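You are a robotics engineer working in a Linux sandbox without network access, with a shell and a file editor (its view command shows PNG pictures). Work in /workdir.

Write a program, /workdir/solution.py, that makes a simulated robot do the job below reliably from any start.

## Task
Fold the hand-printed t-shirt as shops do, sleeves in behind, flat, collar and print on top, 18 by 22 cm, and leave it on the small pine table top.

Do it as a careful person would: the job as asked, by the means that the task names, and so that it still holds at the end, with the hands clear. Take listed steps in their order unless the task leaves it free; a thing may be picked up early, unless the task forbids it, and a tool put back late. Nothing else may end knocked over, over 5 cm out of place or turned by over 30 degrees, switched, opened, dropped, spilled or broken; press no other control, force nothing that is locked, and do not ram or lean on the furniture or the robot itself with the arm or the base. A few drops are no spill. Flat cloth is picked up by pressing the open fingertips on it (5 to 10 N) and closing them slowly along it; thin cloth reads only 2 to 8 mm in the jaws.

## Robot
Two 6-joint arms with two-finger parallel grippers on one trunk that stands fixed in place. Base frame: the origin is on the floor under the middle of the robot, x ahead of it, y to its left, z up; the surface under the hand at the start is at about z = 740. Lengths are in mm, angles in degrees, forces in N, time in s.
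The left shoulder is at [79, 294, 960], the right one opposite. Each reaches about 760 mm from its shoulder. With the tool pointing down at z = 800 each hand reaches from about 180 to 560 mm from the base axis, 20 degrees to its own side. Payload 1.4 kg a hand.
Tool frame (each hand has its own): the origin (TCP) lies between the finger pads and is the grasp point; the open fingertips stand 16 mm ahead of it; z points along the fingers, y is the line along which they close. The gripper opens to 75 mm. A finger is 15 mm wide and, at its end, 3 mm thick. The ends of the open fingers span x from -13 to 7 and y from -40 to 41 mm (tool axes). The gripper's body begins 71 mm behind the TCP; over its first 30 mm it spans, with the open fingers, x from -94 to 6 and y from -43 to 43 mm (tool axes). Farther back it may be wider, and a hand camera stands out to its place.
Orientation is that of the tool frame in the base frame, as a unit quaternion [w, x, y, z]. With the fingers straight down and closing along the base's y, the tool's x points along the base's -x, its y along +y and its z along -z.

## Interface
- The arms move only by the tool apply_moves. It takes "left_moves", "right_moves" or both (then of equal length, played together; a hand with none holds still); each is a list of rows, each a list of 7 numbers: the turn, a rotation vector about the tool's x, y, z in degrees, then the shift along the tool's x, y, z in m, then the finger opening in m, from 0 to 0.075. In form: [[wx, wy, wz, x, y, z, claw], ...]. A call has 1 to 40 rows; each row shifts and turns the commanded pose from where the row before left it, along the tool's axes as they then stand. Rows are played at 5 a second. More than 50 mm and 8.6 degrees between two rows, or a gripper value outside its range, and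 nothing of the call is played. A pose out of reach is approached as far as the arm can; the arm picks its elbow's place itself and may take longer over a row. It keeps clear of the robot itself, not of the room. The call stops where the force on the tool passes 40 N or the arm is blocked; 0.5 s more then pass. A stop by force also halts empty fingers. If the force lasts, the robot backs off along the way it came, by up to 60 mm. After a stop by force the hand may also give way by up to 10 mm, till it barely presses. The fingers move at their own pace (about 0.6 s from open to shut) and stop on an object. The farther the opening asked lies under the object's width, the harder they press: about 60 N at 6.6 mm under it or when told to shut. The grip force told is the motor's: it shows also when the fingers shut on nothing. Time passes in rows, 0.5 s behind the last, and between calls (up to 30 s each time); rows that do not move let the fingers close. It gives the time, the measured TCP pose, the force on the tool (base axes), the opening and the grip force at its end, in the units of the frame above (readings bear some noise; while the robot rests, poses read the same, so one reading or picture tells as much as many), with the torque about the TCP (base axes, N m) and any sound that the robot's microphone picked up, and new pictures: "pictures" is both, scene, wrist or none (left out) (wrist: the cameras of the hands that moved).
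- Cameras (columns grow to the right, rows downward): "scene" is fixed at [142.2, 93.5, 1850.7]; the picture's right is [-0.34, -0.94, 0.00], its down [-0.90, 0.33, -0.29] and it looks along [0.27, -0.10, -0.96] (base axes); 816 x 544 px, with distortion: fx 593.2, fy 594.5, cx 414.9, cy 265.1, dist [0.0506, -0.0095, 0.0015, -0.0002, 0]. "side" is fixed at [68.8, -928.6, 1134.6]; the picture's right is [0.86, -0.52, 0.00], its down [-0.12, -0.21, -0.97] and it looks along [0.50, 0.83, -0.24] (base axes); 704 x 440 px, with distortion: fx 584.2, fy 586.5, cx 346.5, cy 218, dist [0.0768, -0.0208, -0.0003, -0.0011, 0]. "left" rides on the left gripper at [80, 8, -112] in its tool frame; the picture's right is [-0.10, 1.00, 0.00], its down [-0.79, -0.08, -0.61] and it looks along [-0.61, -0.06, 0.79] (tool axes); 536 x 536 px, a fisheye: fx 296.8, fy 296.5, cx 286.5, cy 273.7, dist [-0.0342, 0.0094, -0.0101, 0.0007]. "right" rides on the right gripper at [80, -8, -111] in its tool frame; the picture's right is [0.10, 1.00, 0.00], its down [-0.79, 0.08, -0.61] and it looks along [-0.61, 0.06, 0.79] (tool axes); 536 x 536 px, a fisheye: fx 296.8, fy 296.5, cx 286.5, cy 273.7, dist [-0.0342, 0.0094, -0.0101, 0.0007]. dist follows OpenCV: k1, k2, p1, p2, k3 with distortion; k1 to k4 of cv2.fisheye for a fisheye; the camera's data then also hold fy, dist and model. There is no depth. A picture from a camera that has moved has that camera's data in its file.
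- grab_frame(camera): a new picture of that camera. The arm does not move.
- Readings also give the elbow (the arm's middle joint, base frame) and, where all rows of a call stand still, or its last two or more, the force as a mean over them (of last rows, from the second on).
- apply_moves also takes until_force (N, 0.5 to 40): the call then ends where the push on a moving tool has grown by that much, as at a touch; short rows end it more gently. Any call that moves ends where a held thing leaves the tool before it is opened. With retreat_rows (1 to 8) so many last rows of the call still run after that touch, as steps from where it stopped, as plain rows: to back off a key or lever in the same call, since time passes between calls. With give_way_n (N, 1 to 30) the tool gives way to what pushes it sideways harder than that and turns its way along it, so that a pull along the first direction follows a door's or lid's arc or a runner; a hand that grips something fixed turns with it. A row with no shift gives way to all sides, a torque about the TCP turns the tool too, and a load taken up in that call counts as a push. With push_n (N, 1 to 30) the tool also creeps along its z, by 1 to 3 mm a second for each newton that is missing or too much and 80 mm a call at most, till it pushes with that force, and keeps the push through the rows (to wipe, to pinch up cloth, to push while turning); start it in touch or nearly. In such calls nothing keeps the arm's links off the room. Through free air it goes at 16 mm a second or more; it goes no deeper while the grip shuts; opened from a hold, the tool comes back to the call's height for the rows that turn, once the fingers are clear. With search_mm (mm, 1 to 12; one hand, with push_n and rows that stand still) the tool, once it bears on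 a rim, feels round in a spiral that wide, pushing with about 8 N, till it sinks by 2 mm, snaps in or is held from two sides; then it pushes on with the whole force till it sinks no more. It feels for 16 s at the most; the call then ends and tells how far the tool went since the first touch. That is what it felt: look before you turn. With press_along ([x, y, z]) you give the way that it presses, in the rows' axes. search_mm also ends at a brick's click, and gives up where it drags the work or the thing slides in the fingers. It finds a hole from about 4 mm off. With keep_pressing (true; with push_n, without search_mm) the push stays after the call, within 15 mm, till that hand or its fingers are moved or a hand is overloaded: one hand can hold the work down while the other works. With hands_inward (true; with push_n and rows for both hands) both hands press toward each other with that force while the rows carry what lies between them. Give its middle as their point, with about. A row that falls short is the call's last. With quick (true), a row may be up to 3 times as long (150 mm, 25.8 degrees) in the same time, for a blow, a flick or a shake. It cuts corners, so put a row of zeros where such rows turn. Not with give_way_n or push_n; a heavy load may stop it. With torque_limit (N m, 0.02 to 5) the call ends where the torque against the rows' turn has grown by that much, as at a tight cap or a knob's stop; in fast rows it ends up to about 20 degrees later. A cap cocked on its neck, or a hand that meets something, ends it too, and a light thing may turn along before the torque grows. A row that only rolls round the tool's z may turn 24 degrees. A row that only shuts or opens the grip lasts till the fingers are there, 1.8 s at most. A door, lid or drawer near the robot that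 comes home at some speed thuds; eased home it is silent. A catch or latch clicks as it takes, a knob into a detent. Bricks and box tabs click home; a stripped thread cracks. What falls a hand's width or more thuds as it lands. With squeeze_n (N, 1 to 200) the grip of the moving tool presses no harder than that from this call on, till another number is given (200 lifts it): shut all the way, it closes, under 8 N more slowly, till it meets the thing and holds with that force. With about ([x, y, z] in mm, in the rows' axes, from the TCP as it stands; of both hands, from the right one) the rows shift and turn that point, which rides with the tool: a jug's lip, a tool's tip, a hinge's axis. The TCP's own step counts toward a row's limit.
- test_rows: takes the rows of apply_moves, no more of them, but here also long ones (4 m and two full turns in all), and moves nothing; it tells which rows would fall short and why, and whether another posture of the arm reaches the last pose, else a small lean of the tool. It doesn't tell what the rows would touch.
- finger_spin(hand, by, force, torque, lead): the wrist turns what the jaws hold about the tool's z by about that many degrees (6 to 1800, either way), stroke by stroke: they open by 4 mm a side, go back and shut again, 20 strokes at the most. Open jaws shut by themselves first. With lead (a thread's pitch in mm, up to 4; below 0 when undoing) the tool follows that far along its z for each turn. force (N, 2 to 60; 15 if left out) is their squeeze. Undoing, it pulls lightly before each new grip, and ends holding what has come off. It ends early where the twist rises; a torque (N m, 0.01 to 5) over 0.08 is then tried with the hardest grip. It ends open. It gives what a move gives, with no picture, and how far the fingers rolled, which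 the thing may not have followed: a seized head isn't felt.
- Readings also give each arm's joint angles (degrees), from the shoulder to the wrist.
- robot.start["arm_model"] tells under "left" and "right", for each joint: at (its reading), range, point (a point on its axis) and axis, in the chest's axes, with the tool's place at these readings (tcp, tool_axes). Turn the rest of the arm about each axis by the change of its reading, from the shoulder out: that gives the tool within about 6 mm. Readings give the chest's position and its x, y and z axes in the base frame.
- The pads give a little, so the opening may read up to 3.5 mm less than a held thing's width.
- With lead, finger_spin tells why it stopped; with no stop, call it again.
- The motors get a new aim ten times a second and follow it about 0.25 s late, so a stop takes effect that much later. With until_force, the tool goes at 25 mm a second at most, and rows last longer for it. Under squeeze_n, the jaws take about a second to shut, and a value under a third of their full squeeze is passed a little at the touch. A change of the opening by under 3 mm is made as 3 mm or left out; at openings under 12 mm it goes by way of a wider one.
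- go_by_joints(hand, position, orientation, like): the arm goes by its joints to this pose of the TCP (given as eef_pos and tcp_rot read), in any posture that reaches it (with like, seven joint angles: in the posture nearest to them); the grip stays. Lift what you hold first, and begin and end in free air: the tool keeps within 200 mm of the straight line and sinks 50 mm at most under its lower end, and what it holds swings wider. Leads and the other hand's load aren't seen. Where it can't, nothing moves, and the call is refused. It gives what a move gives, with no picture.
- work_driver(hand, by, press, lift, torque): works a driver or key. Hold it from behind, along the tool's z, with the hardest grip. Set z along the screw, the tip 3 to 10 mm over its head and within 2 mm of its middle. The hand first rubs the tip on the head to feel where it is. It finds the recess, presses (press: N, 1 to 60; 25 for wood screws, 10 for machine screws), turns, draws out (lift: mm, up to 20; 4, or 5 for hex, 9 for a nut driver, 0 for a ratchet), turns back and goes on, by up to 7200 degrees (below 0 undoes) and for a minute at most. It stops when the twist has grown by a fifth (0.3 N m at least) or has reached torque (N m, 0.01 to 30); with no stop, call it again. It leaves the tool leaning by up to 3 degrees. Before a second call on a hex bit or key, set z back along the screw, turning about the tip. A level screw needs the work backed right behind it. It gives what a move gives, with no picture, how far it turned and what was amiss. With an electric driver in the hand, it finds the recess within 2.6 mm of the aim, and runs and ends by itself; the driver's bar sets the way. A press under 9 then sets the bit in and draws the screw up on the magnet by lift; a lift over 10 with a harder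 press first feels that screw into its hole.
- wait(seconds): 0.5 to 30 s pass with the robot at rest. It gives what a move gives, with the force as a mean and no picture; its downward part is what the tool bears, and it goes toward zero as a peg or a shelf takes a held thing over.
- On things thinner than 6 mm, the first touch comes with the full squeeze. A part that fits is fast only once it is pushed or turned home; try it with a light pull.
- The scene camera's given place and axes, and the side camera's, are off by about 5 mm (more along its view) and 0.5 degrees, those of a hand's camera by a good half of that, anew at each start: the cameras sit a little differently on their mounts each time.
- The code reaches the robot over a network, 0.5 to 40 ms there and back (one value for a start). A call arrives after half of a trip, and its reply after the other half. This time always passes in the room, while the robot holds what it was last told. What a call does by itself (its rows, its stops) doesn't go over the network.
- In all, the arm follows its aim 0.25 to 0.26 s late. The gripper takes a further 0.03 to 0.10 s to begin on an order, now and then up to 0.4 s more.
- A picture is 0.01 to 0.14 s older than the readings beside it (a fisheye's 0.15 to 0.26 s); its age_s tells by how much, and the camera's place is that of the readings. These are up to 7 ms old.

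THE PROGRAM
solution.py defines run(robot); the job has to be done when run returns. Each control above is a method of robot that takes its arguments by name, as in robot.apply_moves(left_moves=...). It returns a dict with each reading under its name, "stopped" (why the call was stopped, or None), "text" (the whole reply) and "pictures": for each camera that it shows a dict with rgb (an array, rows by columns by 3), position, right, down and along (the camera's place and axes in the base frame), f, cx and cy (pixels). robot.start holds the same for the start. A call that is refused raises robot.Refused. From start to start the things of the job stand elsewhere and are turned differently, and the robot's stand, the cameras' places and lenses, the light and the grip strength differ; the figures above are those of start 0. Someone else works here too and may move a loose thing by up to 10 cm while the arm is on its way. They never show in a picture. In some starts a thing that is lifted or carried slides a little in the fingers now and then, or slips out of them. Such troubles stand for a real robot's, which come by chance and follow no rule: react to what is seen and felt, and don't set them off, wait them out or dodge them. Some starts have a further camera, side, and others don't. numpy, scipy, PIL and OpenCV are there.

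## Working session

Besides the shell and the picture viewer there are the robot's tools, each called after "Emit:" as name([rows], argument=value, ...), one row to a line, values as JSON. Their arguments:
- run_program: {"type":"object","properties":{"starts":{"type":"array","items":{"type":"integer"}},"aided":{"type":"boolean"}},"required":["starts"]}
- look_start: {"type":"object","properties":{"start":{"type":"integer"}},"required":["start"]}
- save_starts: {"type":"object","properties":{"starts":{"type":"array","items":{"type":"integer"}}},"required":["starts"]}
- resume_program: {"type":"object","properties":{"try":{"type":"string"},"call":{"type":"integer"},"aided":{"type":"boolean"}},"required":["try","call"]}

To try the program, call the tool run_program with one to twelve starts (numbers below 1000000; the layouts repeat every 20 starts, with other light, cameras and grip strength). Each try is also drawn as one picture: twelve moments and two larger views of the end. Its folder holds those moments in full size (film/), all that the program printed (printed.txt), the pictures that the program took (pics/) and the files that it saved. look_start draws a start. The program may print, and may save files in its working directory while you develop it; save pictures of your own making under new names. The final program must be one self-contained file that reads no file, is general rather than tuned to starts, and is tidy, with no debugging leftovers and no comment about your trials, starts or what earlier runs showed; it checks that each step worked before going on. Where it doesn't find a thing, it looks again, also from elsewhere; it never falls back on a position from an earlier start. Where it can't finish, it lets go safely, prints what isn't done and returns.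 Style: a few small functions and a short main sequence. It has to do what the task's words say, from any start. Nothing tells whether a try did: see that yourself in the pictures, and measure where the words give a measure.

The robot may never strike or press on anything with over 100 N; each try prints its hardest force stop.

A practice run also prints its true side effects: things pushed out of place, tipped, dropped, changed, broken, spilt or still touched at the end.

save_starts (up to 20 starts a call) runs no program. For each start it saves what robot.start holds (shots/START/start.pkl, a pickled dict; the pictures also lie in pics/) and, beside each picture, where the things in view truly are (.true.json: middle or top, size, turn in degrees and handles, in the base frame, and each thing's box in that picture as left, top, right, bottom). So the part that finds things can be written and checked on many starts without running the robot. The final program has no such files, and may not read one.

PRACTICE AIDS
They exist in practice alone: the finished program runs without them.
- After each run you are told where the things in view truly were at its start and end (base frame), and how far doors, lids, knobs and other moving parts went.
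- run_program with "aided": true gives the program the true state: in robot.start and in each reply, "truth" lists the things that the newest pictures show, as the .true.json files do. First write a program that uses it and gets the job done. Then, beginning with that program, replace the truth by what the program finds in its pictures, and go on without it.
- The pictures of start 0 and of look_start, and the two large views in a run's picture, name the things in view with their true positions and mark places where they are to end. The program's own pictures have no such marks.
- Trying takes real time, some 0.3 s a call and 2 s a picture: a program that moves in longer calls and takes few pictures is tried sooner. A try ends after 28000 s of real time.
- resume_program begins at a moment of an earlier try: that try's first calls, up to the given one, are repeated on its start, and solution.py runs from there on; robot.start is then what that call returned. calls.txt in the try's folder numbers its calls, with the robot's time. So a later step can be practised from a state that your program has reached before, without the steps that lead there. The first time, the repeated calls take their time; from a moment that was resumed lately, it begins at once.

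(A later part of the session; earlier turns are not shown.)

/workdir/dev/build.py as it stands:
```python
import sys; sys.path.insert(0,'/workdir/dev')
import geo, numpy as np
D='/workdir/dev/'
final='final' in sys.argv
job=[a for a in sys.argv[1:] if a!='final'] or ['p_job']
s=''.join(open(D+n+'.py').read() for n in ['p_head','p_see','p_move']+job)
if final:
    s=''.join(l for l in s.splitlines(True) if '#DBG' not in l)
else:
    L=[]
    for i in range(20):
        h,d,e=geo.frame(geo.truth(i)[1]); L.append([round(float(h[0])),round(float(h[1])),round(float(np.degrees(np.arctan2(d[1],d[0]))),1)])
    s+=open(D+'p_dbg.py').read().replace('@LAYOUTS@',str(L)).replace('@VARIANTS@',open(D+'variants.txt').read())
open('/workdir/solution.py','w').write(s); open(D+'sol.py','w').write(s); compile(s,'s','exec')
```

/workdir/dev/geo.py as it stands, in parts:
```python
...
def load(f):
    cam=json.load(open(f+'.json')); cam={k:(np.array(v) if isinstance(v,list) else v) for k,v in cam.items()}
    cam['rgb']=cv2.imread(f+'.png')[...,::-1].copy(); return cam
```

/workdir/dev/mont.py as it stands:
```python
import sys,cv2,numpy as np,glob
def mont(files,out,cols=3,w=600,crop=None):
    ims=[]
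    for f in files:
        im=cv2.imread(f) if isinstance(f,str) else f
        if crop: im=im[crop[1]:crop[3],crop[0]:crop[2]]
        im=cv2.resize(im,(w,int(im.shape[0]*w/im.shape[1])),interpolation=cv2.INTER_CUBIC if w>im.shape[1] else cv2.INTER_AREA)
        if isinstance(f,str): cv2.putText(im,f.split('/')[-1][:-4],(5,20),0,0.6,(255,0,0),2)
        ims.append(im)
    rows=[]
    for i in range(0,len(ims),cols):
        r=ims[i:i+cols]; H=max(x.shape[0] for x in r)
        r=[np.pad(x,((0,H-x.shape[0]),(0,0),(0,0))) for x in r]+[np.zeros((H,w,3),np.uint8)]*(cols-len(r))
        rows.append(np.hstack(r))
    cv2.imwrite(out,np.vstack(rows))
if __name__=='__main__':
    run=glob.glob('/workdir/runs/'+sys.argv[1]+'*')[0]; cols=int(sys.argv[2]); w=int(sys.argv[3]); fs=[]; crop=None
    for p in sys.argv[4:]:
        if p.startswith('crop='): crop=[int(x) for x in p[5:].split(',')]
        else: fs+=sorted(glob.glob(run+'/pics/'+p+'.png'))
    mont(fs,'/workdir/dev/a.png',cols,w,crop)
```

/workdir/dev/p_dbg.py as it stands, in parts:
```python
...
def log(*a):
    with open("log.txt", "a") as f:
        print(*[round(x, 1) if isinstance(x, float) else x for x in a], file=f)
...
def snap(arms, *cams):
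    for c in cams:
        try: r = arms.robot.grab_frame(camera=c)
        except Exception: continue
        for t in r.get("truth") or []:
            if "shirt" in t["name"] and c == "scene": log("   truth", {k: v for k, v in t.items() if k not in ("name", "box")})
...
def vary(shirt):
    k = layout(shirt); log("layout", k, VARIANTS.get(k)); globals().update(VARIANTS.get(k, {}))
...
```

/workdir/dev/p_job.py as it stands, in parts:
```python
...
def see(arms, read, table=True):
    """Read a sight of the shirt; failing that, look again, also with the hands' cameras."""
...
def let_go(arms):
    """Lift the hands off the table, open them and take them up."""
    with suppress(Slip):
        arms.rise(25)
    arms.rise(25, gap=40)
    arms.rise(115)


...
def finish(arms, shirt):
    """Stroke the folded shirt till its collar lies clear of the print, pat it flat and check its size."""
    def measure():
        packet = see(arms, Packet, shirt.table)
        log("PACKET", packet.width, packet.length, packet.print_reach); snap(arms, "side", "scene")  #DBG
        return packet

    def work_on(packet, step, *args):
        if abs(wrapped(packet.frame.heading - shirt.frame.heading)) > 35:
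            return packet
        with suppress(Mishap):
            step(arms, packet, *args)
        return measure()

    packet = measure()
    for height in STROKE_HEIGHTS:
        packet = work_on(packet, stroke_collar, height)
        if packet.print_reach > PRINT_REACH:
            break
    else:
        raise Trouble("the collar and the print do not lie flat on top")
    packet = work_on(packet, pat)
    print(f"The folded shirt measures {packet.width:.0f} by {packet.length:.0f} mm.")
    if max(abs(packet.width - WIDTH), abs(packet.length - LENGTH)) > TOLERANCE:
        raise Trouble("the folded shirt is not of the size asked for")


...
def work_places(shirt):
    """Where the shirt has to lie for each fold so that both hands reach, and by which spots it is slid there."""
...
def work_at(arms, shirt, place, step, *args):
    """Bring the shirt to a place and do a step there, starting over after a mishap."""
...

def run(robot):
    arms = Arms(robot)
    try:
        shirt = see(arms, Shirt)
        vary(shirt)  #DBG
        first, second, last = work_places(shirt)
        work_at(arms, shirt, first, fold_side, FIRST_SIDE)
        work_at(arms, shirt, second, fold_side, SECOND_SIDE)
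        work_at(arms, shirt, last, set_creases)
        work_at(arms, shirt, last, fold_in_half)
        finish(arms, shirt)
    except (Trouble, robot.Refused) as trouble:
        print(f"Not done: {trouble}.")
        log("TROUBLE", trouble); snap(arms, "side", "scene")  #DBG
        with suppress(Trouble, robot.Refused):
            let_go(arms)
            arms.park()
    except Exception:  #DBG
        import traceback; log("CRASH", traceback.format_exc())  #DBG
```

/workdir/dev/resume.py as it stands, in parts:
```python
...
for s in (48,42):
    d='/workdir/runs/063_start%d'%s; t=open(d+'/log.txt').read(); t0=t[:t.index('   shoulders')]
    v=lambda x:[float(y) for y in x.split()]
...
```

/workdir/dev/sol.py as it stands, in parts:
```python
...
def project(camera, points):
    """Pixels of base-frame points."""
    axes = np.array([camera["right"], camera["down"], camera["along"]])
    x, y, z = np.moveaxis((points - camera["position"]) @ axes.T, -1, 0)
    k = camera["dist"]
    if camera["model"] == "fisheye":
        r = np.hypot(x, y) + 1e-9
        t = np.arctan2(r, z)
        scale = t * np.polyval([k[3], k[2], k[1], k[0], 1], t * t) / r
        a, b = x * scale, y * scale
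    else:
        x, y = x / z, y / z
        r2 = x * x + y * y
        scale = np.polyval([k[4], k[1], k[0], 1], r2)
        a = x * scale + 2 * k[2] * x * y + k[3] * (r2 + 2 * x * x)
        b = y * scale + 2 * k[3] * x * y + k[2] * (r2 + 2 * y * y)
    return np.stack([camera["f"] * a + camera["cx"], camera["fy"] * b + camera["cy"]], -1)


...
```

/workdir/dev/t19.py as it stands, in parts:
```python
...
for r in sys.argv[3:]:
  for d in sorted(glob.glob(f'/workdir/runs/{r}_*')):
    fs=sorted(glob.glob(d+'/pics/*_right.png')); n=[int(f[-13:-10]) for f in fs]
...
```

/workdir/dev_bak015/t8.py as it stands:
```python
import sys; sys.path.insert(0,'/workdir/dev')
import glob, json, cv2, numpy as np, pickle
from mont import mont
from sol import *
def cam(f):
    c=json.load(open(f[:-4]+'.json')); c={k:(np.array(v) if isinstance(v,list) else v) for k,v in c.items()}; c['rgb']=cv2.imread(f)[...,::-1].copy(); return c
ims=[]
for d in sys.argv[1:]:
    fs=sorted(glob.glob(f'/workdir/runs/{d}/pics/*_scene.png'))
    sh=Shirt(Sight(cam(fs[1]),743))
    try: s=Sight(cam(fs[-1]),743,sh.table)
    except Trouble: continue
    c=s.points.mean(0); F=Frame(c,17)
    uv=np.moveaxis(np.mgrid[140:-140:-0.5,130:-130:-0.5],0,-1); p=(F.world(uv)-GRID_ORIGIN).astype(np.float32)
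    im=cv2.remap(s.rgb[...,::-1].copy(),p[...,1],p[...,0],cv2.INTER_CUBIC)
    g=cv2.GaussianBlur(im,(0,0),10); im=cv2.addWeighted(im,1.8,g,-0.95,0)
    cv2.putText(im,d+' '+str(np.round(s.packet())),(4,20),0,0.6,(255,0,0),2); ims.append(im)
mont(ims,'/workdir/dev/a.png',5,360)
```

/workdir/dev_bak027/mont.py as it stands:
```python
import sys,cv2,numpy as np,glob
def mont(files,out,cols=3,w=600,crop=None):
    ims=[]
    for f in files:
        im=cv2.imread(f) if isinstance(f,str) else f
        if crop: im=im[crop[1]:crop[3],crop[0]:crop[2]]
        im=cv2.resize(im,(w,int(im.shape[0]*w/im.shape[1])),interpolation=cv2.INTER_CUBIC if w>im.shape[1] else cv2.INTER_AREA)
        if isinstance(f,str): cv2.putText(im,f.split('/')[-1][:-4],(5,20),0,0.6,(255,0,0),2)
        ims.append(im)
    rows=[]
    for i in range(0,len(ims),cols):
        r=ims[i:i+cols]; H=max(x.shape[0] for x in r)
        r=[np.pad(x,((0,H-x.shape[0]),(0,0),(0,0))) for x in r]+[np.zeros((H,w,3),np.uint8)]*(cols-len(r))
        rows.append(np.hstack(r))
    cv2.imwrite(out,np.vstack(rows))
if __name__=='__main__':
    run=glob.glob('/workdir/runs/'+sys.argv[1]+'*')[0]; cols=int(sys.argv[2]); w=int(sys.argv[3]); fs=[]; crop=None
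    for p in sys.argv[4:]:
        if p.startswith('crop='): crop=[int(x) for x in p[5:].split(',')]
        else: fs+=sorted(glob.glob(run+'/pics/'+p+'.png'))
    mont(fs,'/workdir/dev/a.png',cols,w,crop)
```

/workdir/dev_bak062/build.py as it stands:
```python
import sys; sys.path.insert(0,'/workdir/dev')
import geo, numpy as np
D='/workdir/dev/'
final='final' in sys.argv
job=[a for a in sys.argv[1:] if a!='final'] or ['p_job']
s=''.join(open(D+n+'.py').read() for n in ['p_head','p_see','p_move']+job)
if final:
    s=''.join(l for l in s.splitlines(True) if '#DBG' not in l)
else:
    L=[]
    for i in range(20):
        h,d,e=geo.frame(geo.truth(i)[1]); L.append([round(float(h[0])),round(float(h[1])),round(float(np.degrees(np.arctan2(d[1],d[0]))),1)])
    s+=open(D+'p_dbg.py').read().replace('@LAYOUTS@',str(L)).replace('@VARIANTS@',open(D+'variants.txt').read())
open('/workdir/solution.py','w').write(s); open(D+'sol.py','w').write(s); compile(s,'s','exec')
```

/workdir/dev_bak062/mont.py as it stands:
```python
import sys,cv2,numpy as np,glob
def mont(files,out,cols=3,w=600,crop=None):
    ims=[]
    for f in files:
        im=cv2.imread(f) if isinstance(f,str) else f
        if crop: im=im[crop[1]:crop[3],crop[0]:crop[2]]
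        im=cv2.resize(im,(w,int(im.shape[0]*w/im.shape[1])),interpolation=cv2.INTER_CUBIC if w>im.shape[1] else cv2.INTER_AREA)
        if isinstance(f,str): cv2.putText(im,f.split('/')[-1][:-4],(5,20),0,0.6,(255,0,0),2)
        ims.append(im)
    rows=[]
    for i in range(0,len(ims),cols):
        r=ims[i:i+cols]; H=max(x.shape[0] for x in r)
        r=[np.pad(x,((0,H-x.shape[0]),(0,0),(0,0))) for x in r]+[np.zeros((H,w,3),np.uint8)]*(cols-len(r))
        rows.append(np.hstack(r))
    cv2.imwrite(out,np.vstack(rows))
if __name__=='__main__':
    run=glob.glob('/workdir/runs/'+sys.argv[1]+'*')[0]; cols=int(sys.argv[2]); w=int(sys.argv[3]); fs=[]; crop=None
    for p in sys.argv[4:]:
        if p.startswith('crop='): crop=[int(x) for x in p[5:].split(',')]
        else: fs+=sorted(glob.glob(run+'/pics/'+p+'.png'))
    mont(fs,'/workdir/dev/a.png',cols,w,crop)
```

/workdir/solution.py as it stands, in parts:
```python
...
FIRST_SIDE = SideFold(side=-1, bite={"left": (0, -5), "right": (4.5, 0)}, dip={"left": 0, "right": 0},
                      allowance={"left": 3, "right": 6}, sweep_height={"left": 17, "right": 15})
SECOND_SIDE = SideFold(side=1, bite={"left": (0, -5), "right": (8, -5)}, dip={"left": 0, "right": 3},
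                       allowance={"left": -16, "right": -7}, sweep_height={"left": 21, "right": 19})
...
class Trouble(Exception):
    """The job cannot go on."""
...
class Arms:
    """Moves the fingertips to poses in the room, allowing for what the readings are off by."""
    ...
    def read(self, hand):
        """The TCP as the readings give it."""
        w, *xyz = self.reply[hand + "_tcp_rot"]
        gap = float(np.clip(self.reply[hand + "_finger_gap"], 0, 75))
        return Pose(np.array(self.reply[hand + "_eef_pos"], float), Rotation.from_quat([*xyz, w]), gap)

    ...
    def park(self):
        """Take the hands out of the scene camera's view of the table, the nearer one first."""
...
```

```bash
cd /workdir && python3 - <<'E'
p='dev/p_job.py'; s=open(p).read()
old=s[s.index('    def measure():'):s.index('    def work_on(')]
s=s.replace(old,'''    measure = partial(see, arms, Packet, shirt.table)
    measure = logged(measure, arms)  #DBG

''')
s=s[:s.index('def run(robot):')]+'''def run(robot):
    arms, undone = Arms(robot), "the sides are not both folded in"
    try:
        shirt = see(arms, Shirt)
        vary(shirt)  #DBG
        first, second, last = work_places(shirt)
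        work_at(arms, shirt, first, fold_side, FIRST_SIDE)
        work_at(arms, shirt, second, fold_side, SECOND_SIDE)
        undone = "the shirt is not folded in half"
        work_at(arms, shirt, last, set_creases)
        work_at(arms, shirt, last, fold_in_half)
        undone = "the shirt is not folded neatly"
        finish(arms, shirt)
    except Exception as trouble:    # whatever went wrong, the hands have to let go
        print(f"Not done: {undone} ({trouble}).")
        import traceback; log("TROUBLE", trouble, traceback.format_exc()); snap(arms, "side", "scene")  #DBG
        with suppress(Trouble, robot.Refused):
            let_go(arms)
            arms.park()
'''
s=s.replace('raise Trouble("the folded shirt is not of the size asked for")','raise Trouble("it is not of the size asked for")')
open(p,'w').write(s)
open('dev/p_dbg.py','a').write('''
def logged(measure, arms):
    def f():
        p = measure(); log("PACKET", p.width, p.length, p.print_reach); snap(arms, "side", "scene"); return p
    return f
''')
E
python3 dev/build.py && python3 dev/names.py | head -2; python3 dev/build.py final && python3 dev/names.py | head -2; grep -c "DBG" solution.py; awk 'length>120' solution.py; python3 -c "import ast;ast.parse(open('/workdir/solution.py').read())"; cp solution.py final_v1.py; rm -rf dev_bak066; cp -r dev dev_bak066; tail -62 solution.py | head -28; sed -n 72,92p solution.py
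```

```text
undefined {}
unused ['_', 'run', '__init__']
undefined {}
unused ['run', '__init__', '_']
0
        with suppress(Mishap):
            step(arms, packet, *args)
        return measure()

    packet = measure()
    for height in STROKE_HEIGHTS:
        packet = work_on(packet, stroke_collar, height)
        if packet.print_reach > PRINT_REACH:
            break
    else:
        raise Trouble("the collar and the print do not lie flat on top")
    packet = work_on(packet, pat)
    print(f"The folded shirt measures {packet.width:.0f} by {packet.length:.0f} mm.")
    if max(abs(packet.width - WIDTH), abs(packet.length - LENGTH)) > TOLERANCE:
        raise Trouble("it is not of the size asked for")


# ---------------------------------------------------------------- the job

def work_places(shirt):
    """Where the shirt has to lie for each fold so that both hands reach, and by which spots it is slid there."""
    x, y = shirt.frame.world([shirt.length / 2, 0])
    top, half, front = shirt.length, shirt.reach["left"], shirt.table_front
    return (Place([max(np.clip(x, 465, 490), front + 242), np.clip(y, -130, -50)], -70,
                  {"left": [50, half - 26], "right": [top - 106, 16 - half]}),
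            Place([max(322, front + 78), -115], -91, {"left": [25, -43], "right": [top - 56, -43]}),
            Place([max(250, front + 10) + top / 2, 25], -170, {"left": [125, 62], "right": [top - 56, -58]},
                  turn=-75, swerve=max(0, front - 235), lean=28, back=0.07))
LEAN = {"left": -80, "right": 30}
PATS = ((90, 68), (-18, 68), (28, 55))    # u below 0 is counted from the fold


class Trouble(Exception):
    """The job cannot go on."""


class Mishap(Trouble):
    """A step went wrong, but may be tried again."""


class Slip(Mishap):
    """The cloth has left a hand."""


# ---------------------------------------------------------------- seeing

def project(camera, points):
    """Pixels of base-frame points."""
    axes = np.array([camera["right"], camera["down"], camera["along"]])
```

Emit:
run_program(starts=[60,61,62,63,64,65,66,67,68,69,70,71], aided=false)

```text
start 60: the program ran to its end; ended at 267 s after 188 calls; force stops 0; side effects: none; picture: runs/067_start60/film.png
truly, at the start (base frame, mm): small pine table top top [520.0, -39.0, 740.0], turned -90.0 degrees; hand-printed t-shirt middle [479.0, -14.0, 742.0], its own corners (two of the hem, then the upper outer ends) [[226.0, -145.0, 742.0], [274.0, 184.0, 742.0], [629.0, 219.0, 743.0], [556.0, -280.0, 743.0]], the middle of its top edge [680.0, -43.0, 742.0], 100% lying open
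truly, at the end (base frame, mm): small pine table top top [520.0, -39.0, 740.0], turned -90.0 degrees; hand-printed t-shirt middle [463.0, -12.0, 754.0], its own corners (two of the hem, then the upper outer ends) [[538.0, 68.0, 754.0], [562.0, 19.0, 756.0], [507.0, -4.0, 745.0], [442.0, -33.0, 764.0]], the middle of its top edge [542.0, 35.0, 761.0], 26% lying open; red boat layer middle [345.0, -549.0, 791.0], turned -90.0 degrees; green dune layer middle [389.0, -549.0, 791.0], turned -90.0 degrees; yellow sky layer middle [429.0, -549.0, 791.0], turned -90.0 degrees; blue wave layer middle [471.0, -549.0, 791.0], turned -90.0 degrees; layer stand middle [450.0, -549.0, 751.0], turned -90.0 degrees; white window layer middle [511.0, -549.0, 791.0], turned -90.0 degrees; tunnel card plinth middle [425.0, -739.0, 750.0], turned -90.0 degrees; purple cliff layer middle [555.0, -549.0, 791.0], turned -90.0 degrees
The folded shirt measures 187 by 219 mm.

start 61: the program ran to its end; ended at 263 s after 190 calls; force stops 0; side effects: none; picture: runs/067_start61/film.png
truly, at the start (base frame, mm): small pine table top top [470.0, -139.0, 740.0], turned -90.0 degrees; hand-printed t-shirt middle [438.0, -157.0, 742.0], its own corners (two of the hem, then the upper outer ends) [[210.0, -327.0, 742.0], [204.0, 6.0, 742.0], [549.0, 97.0, 742.0], [557.0, -407.0, 742.0]], the middle of its top edge [641.0, -153.0, 742.0], 100% lying open
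truly, at the end (base frame, mm): small pine table top top [470.0, -139.0, 740.0], turned -90.0 degrees; hand-printed t-shirt middle [438.0, -13.0, 755.0], its own corners (two of the hem, then the upper outer ends) [[541.0, 45.0, 752.0], [547.0, 3.0, 759.0], [430.0, 30.0, 754.0], [447.0, -67.0, 754.0]], the middle of its top edge [539.0, 8.0, 758.0], 24% lying open; red boat layer middle [295.0, -650.0, 791.0], turned -90.0 degrees; green dune layer middle [338.0, -649.0, 791.0], turned -90.0 degrees; yellow sky layer middle [379.0, -650.0, 791.0], turned -90.0 degrees; blue wave layer middle [421.0, -650.0, 791.0], turned -90.0 degrees; layer stand middle [400.0, -650.0, 751.0], turned -90.0 degrees; white window layer middle [461.0, -649.0, 791.0], turned -90.0 degrees; purple cliff layer middle [505.0, -649.0, 791.0], turned -90.0 degrees; tunnel card plinth middle [375.0, -839.0, 750.0], turned -90.0 degrees
The folded shirt measures 174 by 216 mm.

start 62: the program ran to its end; ended at 265 s after 188 calls; force stops 0; side effects: none; picture: runs/067_start62/film.png
truly, at the start (base frame, mm): small pine table top top [570.0, -189.0, 740.0], turned -90.0 degrees; hand-printed t-shirt middle [563.0, -212.0, 742.0], its own corners (two of the hem, then the upper outer ends) [[349.0, -401.0, 742.0], [316.0, -69.0, 742.0], [653.0, 50.0, 743.0], [702.0, -452.0, 743.0]], the middle of its top edge [765.0, -193.0, 742.0], 100% lying open
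truly, at the end (base frame, mm): small pine table top top [570.0, -189.0, 740.0], turned -90.0 degrees; hand-printed t-shirt middle [439.0, -37.0, 753.0], its own corners (two of the hem, then the upper outer ends) [[524.0, 48.0, 757.0], [540.0, -2.0, 756.0], [443.0, 16.0, 753.0], [472.0, -85.0, 754.0]], the middle of its top edge [519.0, 6.0, 753.0], 27% lying open; red boat layer middle [395.0, -700.0, 791.0], turned -90.0 degrees; green dune layer middle [438.0, -699.0, 791.0], turned -90.0 degrees; yellow sky layer middle [479.0, -700.0, 791.0], turned -90.0 degrees; blue wave layer middle [521.0, -700.0, 791.0], turned -90.0 degrees; layer stand middle [500.0, -700.0, 751.0], turned -90.0 degrees; white window layer middle [561.0, -699.0, 791.0], turned -90.0 degrees
The folded shirt measures 181 by 219 mm.

start 63: the program ran to its end; ended at 265 s after 187 calls; force stops 0; side effects: none; picture: runs/067_start63/film.png
truly, at the start (base frame, mm): small pine table top top [470.0, -39.0, 740.0], turned -90.0 degrees; hand-printed t-shirt middle [440.0, -80.0, 742.0], its own corners (two of the hem, then the upper outer ends) [[228.0, -271.0, 742.0], [192.0, 60.0, 742.0], [527.0, 183.0, 743.0], [582.0, -319.0, 743.0]], the middle of its top edge [642.0, -58.0, 742.0], 100% lying open
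truly, at the end (base frame, mm): small pine table top top [470.0, -39.0, 740.0], turned -90.0 degrees; hand-printed t-shirt middle [442.0, -33.0, 753.0], its own corners (two of the hem, then the upper outer ends) [[531.0, 30.0, 752.0], [533.0, -13.0, 751.0], [463.0, 20.0, 749.0], [473.0, -86.0, 756.0]], the middle of its top edge [537.0, 14.0, 749.0], 26% lying open; red boat layer middle [295.0, -550.0, 791.0], turned -90.0 degrees; green dune layer middle [338.0, -549.0, 791.0], turned -90.0 degrees; yellow sky layer middle [379.0, -550.0, 791.0], turned -90.0 degrees; blue wave layer middle [421.0, -550.0, 791.0], turned -90.0 degrees; layer stand middle [400.0, -550.0, 751.0], turned -90.0 degrees; white window layer middle [461.0, -549.0, 791.0], turned -90.0 degrees; purple cliff layer middle [505.0, -549.0, 791.0], turned -90.0 degrees; tunnel card plinth middle [375.0, -739.0, 750.0], turned -90.0 degrees
The folded shirt measures 184 by 221 mm.

start 64: the program ran to its end; ended at 261 s after 188 calls; force stops 0; side effects: none; picture: runs/067_start64/film.png
truly, at the start (base frame, mm): small pine table top top [520.0, -89.0, 740.0], turned -90.0 degrees; hand-printed t-shirt middle [511.0, -146.0, 742.0], its own corners (two of the hem, then the upper outer ends) [[304.0, -342.0, 742.0], [259.0, -12.0, 742.0], [591.0, 119.0, 743.0], [658.0, -381.0, 742.0]], the middle of its top edge [712.0, -119.0, 742.0], 100% lying open
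truly, at the end (base frame, mm): small pine table top top [520.0, -89.0, 740.0], turned -90.0 degrees; hand-printed t-shirt middle [439.0, -13.0, 752.0], its own corners (two of the hem, then the upper outer ends) [[525.0, 52.0, 754.0], [547.0, 0.0, 752.0], [460.0, 41.0, 754.0], [457.0, -65.0, 754.0]], the middle of its top edge [515.0, 9.0, 752.0], 26% lying open; red boat layer middle [345.0, -600.0, 791.0], turned -90.0 degrees; green dune layer middle [388.0, -599.0, 791.0], turned -90.0 degrees; yellow sky layer middle [429.0, -600.0, 791.0], turned -90.0 degrees; blue wave layer middle [471.0, -600.0, 791.0], turned -90.0 degrees; layer stand middle [450.0, -600.0, 751.0], turned -90.0 degrees; white window layer middle [511.0, -599.0, 791.0], turned -90.0 degrees; purple cliff layer middle [555.0, -599.0, 791.0], turned -90.0 degrees; tunnel card plinth middle [425.0, -789.0, 750.0], turned -90.0 degrees
The folded shirt measures 193 by 213 mm.

start 65: the program ran to its end; ended at 269 s after 187 calls; force stops 0; side effects: none; picture: runs/067_start65/film.png
truly, at the start (base frame, mm): small pine table top top [470.0, -39.0, 740.0], turned -90.0 degrees; hand-printed t-shirt middle [474.0, -1.0, 742.0], its own corners (two of the hem, then the upper outer ends) [[281.0, -211.0, 742.0], [214.0, 115.0, 742.0], [534.0, 269.0, 743.0], [638.0, -225.0, 743.0]], the middle of its top edge [673.0, 40.0, 742.0], 100% lying open
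truly, at the end (base frame, mm): small pine table top top [470.0, -39.0, 740.0], turned -90.0 degrees; hand-printed t-shirt middle [428.0, -13.0, 753.0], its own corners (two of the hem, then the upper outer ends) [[524.0, 46.0, 758.0], [523.0, 3.0, 755.0], [454.0, 15.0, 760.0], [447.0, -60.0, 758.0]], the middle of its top edge [517.0, 14.0, 746.0], 26% lying open; red boat layer middle [295.0, -550.0, 791.0], turned -90.0 degrees; green dune layer middle [338.0, -549.0, 791.0], turned -90.0 degrees; yellow sky layer middle [379.0, -550.0, 791.0], turned -90.0 degrees; blue wave layer middle [421.0, -550.0, 791.0], turned -90.0 degrees; layer stand middle [400.0, -550.0, 751.0], turned -90.0 degrees; white window layer middle [461.0, -549.0, 791.0], turned -90.0 degrees; tunnel card plinth middle [375.0, -739.0, 750.0], turned -90.0 degrees; purple cliff layer middle [505.0, -549.0, 791.0], turned -90.0 degrees
The folded shirt measures 182 by 217 mm.

start 66: the program ran to its end; ended at 258 s after 187 calls; force stops 0; side effects: none; picture: runs/067_start66/film.png
truly, at the start (base frame, mm): small pine table top top [520.0, -39.0, 740.0], turned -90.0 degrees; hand-printed t-shirt middle [518.0, -67.0, 742.0], its own corners (two of the hem, then the upper outer ends) [[262.0, -192.0, 742.0], [318.0, 137.0, 742.0], [674.0, 162.0, 743.0], [588.0, -335.0, 743.0]], the middle of its top edge [718.0, -101.0, 742.0], 100% lying open
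truly, at the end (base frame, mm): small pine table top top [520.0, -39.0, 740.0], turned -90.0 degrees; hand-printed t-shirt middle [427.0, -50.0, 753.0], its own corners (two of the hem, then the upper outer ends) [[518.0, 35.0, 756.0], [537.0, -13.0, 751.0], [440.0, -63.0, 755.0], [450.0, -92.0, 754.0]], the middle of its top edge [506.0, -7.0, 749.0], 27% lying open; red boat layer middle [345.0, -549.0, 791.0], turned -90.0 degrees; green dune layer middle [389.0, -549.0, 791.0], turned -90.0 degrees; yellow sky layer middle [429.0, -549.0, 791.0], turned -90.0 degrees; blue wave layer middle [471.0, -549.0, 791.0], turned -90.0 degrees; layer stand middle [450.0, -549.0, 751.0], turned -90.0 degrees; white window layer middle [511.0, -549.0, 791.0], turned -90.0 degrees; tunnel card plinth middle [425.0, -739.0, 750.0], turned -90.0 degrees; purple cliff layer middle [555.0, -549.0, 791.0], turned -90.0 degrees
The folded shirt measures 181 by 222 mm.

start 67: the program ran to its end; ended at 282 s after 203 calls; force stops 0; side effects: none; picture: runs/067_start67/film.png
truly, at the start (base frame, mm): small pine table top top [470.0, -139.0, 740.0], turned -90.0 degrees; hand-printed t-shirt middle [484.0, -85.0, 742.0], its own corners (two of the hem, then the upper outer ends) [[259.0, -259.0, 742.0], [247.0, 73.0, 742.0], [590.0, 171.0, 743.0], [608.0, -333.0, 743.0]], the middle of its top edge [687.0, -78.0, 742.0], 100% lying open; yellow sky layer middle [379.0, -650.0, 791.0], turned -90.0 degrees; green dune layer middle [338.0, -649.0, 791.0], turned -90.0 degrees; red boat layer middle [295.0, -650.0, 791.0], turned -90.0 degrees; blue wave layer middle [421.0, -650.0, 791.0], turned -90.0 degrees; white window layer middle [461.0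, -649.0, 791.0], turned -90.0 degrees
truly, at the end (base frame, mm): small pine table top top [470.0, -139.0, 740.0], turned -90.0 degrees; hand-printed t-shirt middle [448.0, 2.0, 753.0], its own corners (two of the hem, then the upper outer ends) [[537.0, 61.0, 752.0], [535.0, 17.0, 751.0], [459.0, 54.0, 755.0], [478.0, -52.0, 754.0]], the middle of its top edge [550.0, 29.0, 747.0], 25% lying open; red boat layer middle [295.0, -650.0, 791.0], turned -90.0 degrees; green dune layer middle [338.0, -649.0, 791.0], turned -90.0 degrees; yellow sky layer middle [379.0, -650.0, 791.0], turned -90.0 degrees; blue wave layer middle [421.0, -650.0, 791.0], turned -90.0 degrees; layer stand middle [400.0, -650.0, 751.0], turned -90.0 degrees; white window layer middle [461.0, -649.0, 791.0], turned -90.0 degrees; purple cliff layer middle [505.0, -649.0, 791.0], turned -90.0 degrees; tunnel card plinth middle [375.0, -839.0, 750.0], turned -90.0 degrees
Trying again: a hand did not catch the cloth.
The folded shirt measures 180 by 222 mm.

start 68: the program ran to its end; ended at 262 s after 189 calls; force stops 0; side effects: none; picture: runs/067_start68/film.png
truly, at the start (base frame, mm): small pine table top top [570.0, -139.0, 740.0], turned -90.0 degrees; hand-printed t-shirt middle [557.0, -195.0, 742.0], its own corners (two of the hem, then the upper outer ends) [[336.0, -375.0, 742.0], [316.0, -43.0, 742.0], [656.0, 64.0, 743.0], [687.0, -439.0, 743.0]], the middle of its top edge [760.0, -182.0, 742.0], 100% lying open
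truly, at the end (base frame, mm): small pine table top top [570.0, -139.0, 740.0], turned -90.0 degrees; hand-printed t-shirt middle [437.0, -16.0, 752.0], its own corners (two of the hem, then the upper outer ends) [[514.0, 67.0, 753.0], [533.0, 11.0, 750.0], [457.0, 34.0, 752.0], [470.0, -56.0, 755.0]], the middle of its top edge [529.0, 34.0, 748.0], 27% lying open; red boat layer middle [395.0, -650.0, 791.0], turned -90.0 degrees; green dune layer middle [438.0, -649.0, 791.0], turned -90.0 degrees; yellow sky layer middle [479.0, -650.0, 791.0], turned -90.0 degrees; blue wave layer middle [521.0, -650.0, 791.0], turned -90.0 degrees; layer stand middle [500.0, -650.0, 751.0], turned -90.0 degrees; white window layer middle [561.0, -649.0, 791.0], turned -90.0 degrees
The folded shirt measures 190 by 222 mm.

start 69: the program ran to its end; ended at 268 s after 191 calls; force stops 0; side effects: none; picture: runs/067_start69/film.png
truly, at the start (base frame, mm): small pine table top top [420.0, -39.0, 740.0], turned -90.0 degrees; hand-printed t-shirt middle [437.0, -2.0, 742.0], its own corners (two of the hem, then the upper outer ends) [[195.0, -152.0, 742.0], [218.0, 180.0, 742.0], [569.0, 242.0, 743.0], [534.0, -262.0, 743.0]], the middle of its top edge [639.0, -16.0, 742.0], 100% lying open
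truly, at the end (base frame, mm): small pine table top top [420.0, -39.0, 740.0], turned -90.0 degrees; hand-printed t-shirt middle [446.0, -1.0, 753.0], its own corners (two of the hem, then the upper outer ends) [[522.0, 71.0, 750.0], [538.0, 28.0, 752.0], [450.0, 47.0, 758.0], [480.0, -49.0, 754.0]], the middle of its top edge [528.0, 28.0, 755.0], 26% lying open; red boat layer middle [245.0, -549.0, 791.0], turned -90.0 degrees; green dune layer middle [289.0, -549.0, 791.0], turned -90.0 degrees; yellow sky layer middle [329.0, -549.0, 791.0], turned -90.0 degrees; blue wave layer middle [371.0, -549.0, 791.0], turned -90.0 degrees; white window layer middle [411.0, -549.0, 791.0], turned -90.0 degrees; layer stand middle [350.0, -549.0, 751.0], turned -90.0 degrees; purple cliff layer middle [455.0, -549.0, 791.0], turned -90.0 degrees; tunnel card plinth middle [325.0, -739.0, 750.0], turned -90.0 degrees
The folded shirt measures 182 by 212 mm.

start 70: the program ran to its end; ended at 265 s after 188 calls; force stops 0; side effects: none; picture: runs/067_start70/film.png
truly, at the start (base frame, mm): small pine table top top [470.0, -89.0, 740.0], turned -90.0 degrees; hand-printed t-shirt middle [493.0, -71.0, 742.0], its own corners (two of the hem, then the upper outer ends) [[270.0, -248.0, 742.0], [254.0, 85.0, 742.0], [596.0, 187.0, 743.0], [620.0, -317.0, 743.0]], the middle of its top edge [696.0, -61.0, 742.0], 100% lying open; yellow sky layer middle [379.0, -600.0, 791.0], turned -90.0 degrees; green dune layer middle [338.0, -599.0, 791.0], turned -90.0 degrees; red boat layer middle [295.0, -600.0, 791.0], turned -90.0 degrees
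truly, at the end (base frame, mm): small pine table top top [470.0, -89.0, 740.0], turned -90.0 degrees; hand-printed t-shirt middle [445.0, -49.0, 752.0], its own corners (two of the hem, then the upper outer ends) [[515.0, 34.0, 754.0], [541.0, -19.0, 755.0], [462.0, 5.0, 750.0], [472.0, -90.0, 756.0]], the middle of its top edge [531.0, 1.0, 747.0], 26% lying open; red boat layer middle [295.0, -600.0, 791.0], turned -90.0 degrees; green dune layer middle [338.0, -599.0, 791.0], turned -90.0 degrees; yellow sky layer middle [379.0, -600.0, 791.0], turned -90.0 degrees; blue wave layer middle [421.0, -600.0, 791.0], turned -90.0 degrees; layer stand middle [400.0, -600.0, 751.0], turned -90.0 degrees; white window layer middle [461.0, -599.0, 791.0], turned -90.0 degrees; purple cliff layer middle [505.0, -599.0, 791.0], turned -90.0 degrees; tunnel card plinth middle [375.0, -789.0, 750.0], turned -90.0 degrees
The folded shirt measures 184 by 217 mm.

start 71: the program ran to its end; ended at 287 s after 205 calls; force stops 0; side effects: none; picture: runs/067_start71/film.png
truly, at the start (base frame, mm): small pine table top top [470.0, -139.0, 740.0], turned -90.0 degrees; hand-printed t-shirt middle [489.0, -100.0, 742.0], its own corners (two of the hem, then the upper outer ends) [[240.0, -239.0, 742.0], [278.0, 92.0, 742.0], [632.0, 138.0, 743.0], [575.0, -363.0, 743.0]], the middle of its top edge [691.0, -123.0, 742.0], 100% lying open
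truly, at the end (base frame, mm): small pine table top top [470.0, -139.0, 740.0], turned -90.0 degrees; hand-printed t-shirt middle [441.0, -30.0, 753.0], its own corners (two of the hem, then the upper outer ends) [[530.0, 39.0, 751.0], [535.0, -11.0, 750.0], [476.0, 15.0, 754.0], [455.0, -80.0, 758.0]], the middle of its top edge [545.0, -12.0, 750.0], 26% lying open; red boat layer middle [295.0, -650.0, 791.0], turned -90.0 degrees; green dune layer middle [338.0, -649.0, 791.0], turned -90.0 degrees; yellow sky layer middle [379.0, -650.0, 791.0], turned -90.0 degrees; blue wave layer middle [421.0, -650.0, 791.0], turned -90.0 degrees; layer stand middle [400.0, -650.0, 751.0], turned -90.0 degrees; white window layer middle [461.0, -649.0, 791.0], turned -90.0 degrees; purple cliff layer middle [505.0, -649.0, 791.0], turned -90.0 degrees; tunnel card plinth middle [375.0, -839.0, 750.0], turned -90.0 degrees
Trying again: a hand did not catch the cloth.
The folded shirt measures 194 by 218 mm.
```

```bash
cd /workdir && python3 dev/t8.py 067; ls runs/067_start60 runs/067_start60/film
```

```text
067_start60 187 x 219 p123; 067_start61 174 x 216 p140; 067_start62 181 x 219 p131; 067_start63 184 x 221 p136; 067_start64 193 x 213 p134; 067_start65 182 x 217 p131; 067_start66 181 x 222 p120; 067_start67 180 x 222 p137; 067_start68 190 x 222 p135; 067_start69 182 x 212 p133; 067_start70 184 x 217 p134; 067_start71 194 x 218 p138; runs/067_start60:
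calls.txt
film
film.png
pics
printed.txt
solution.py

runs/067_start60/film:
00_0s.png
01_15s.png
02_35s.png
03_64s.png
04_75s.png
05_93s.png
06_111s.png
07_135s.png
08_161s.png
09_211s.png
10_237s.png
11_267s.png
```

View /workdir/dev/a.png

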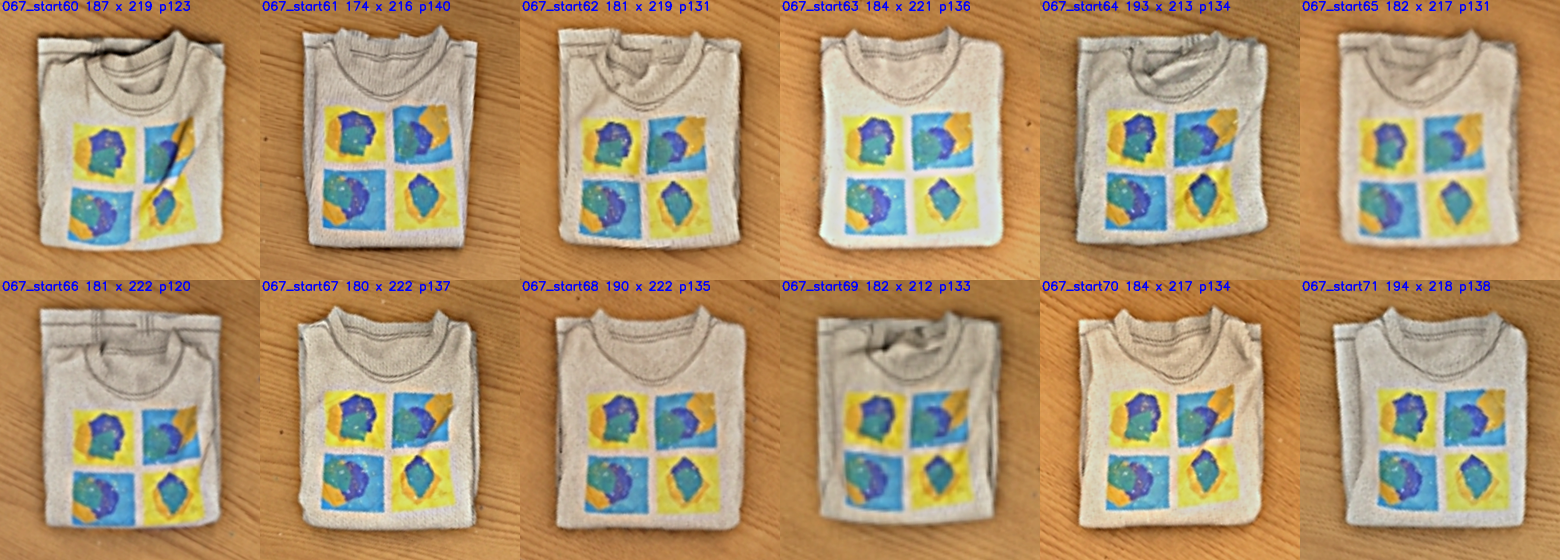

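View /workdir/runs/067_start60/film.png

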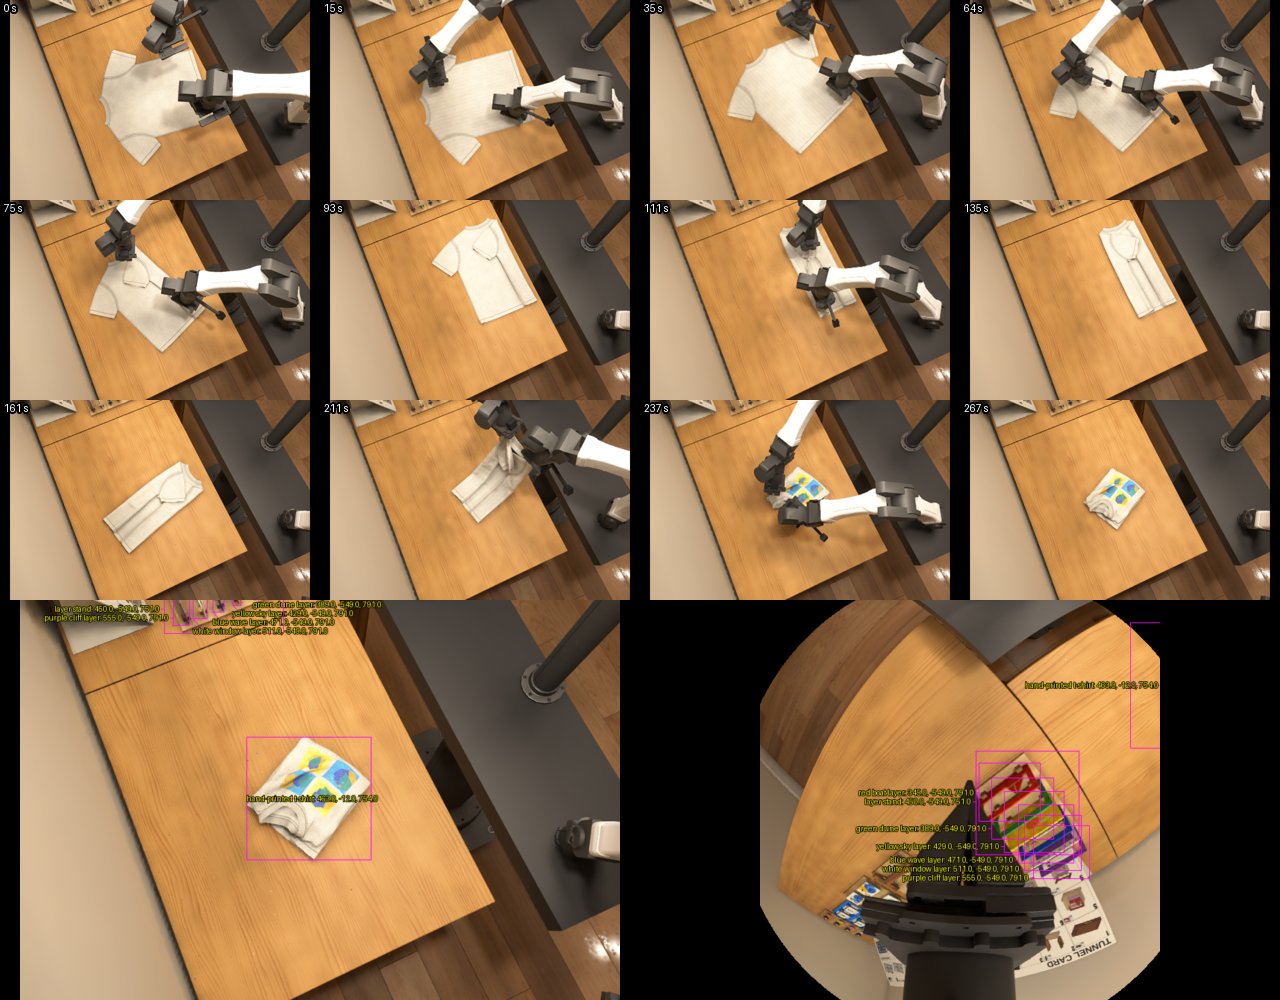

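```bash
cd /workdir && cat > dev/t33.py <<'E'
# last side views of a run, cropped round the packet
import sys; sys.path.insert(0,'/workdir/dev')
import glob, json, cv2, numpy as np
from mont import mont
from sol import *
def cam(f):
    c=json.load(open(f[:-4]+'.json')); c={k:(np.array(v) if isinstance(v,list) else v) for k,v in c.items()}; c['rgb']=cv2.imread(f)[...,::-1].copy(); return c
ims=[]
for r in sys.argv[1:]:
  for d in sorted(glob.glob(f'/workdir/runs/{r}_*')):
    fs=sorted(glob.glob(f'{d}/pics/*_side.png'))
    if len(fs)<2 or d.endswith('59'): continue
    c=cam(fs[-1]); p=project(c,np.array([435,-15,755.0])); w=int(c['f']*190/np.linalg.norm(c['position']-[435,-15,755]))
    im=cv2.getRectSubPix(c['rgb'][...,::-1].copy(),(2*w,int(1.1*w)),tuple(map(float,p))); im=cv2.resize(im,(520,286),interpolation=cv2.INTER_CUBIC)
    z=[l for l in open(d+'/log.txt') if 'top_z' in l][-1].split("top_z': ")[1][:3]
    cv2.putText(im,d[-13:]+' z'+z,(4,20),0,0.7,(255,0,0),2); ims.append(im)
mont(ims,'/workdir/dev/a.png',3,520)
E
python3 dev/t33.py 063 064; ls runs/067_start60/pics | tail -4
```

```text
201_scene.json
201_scene.png
218_scene.json
218_scene.png
```

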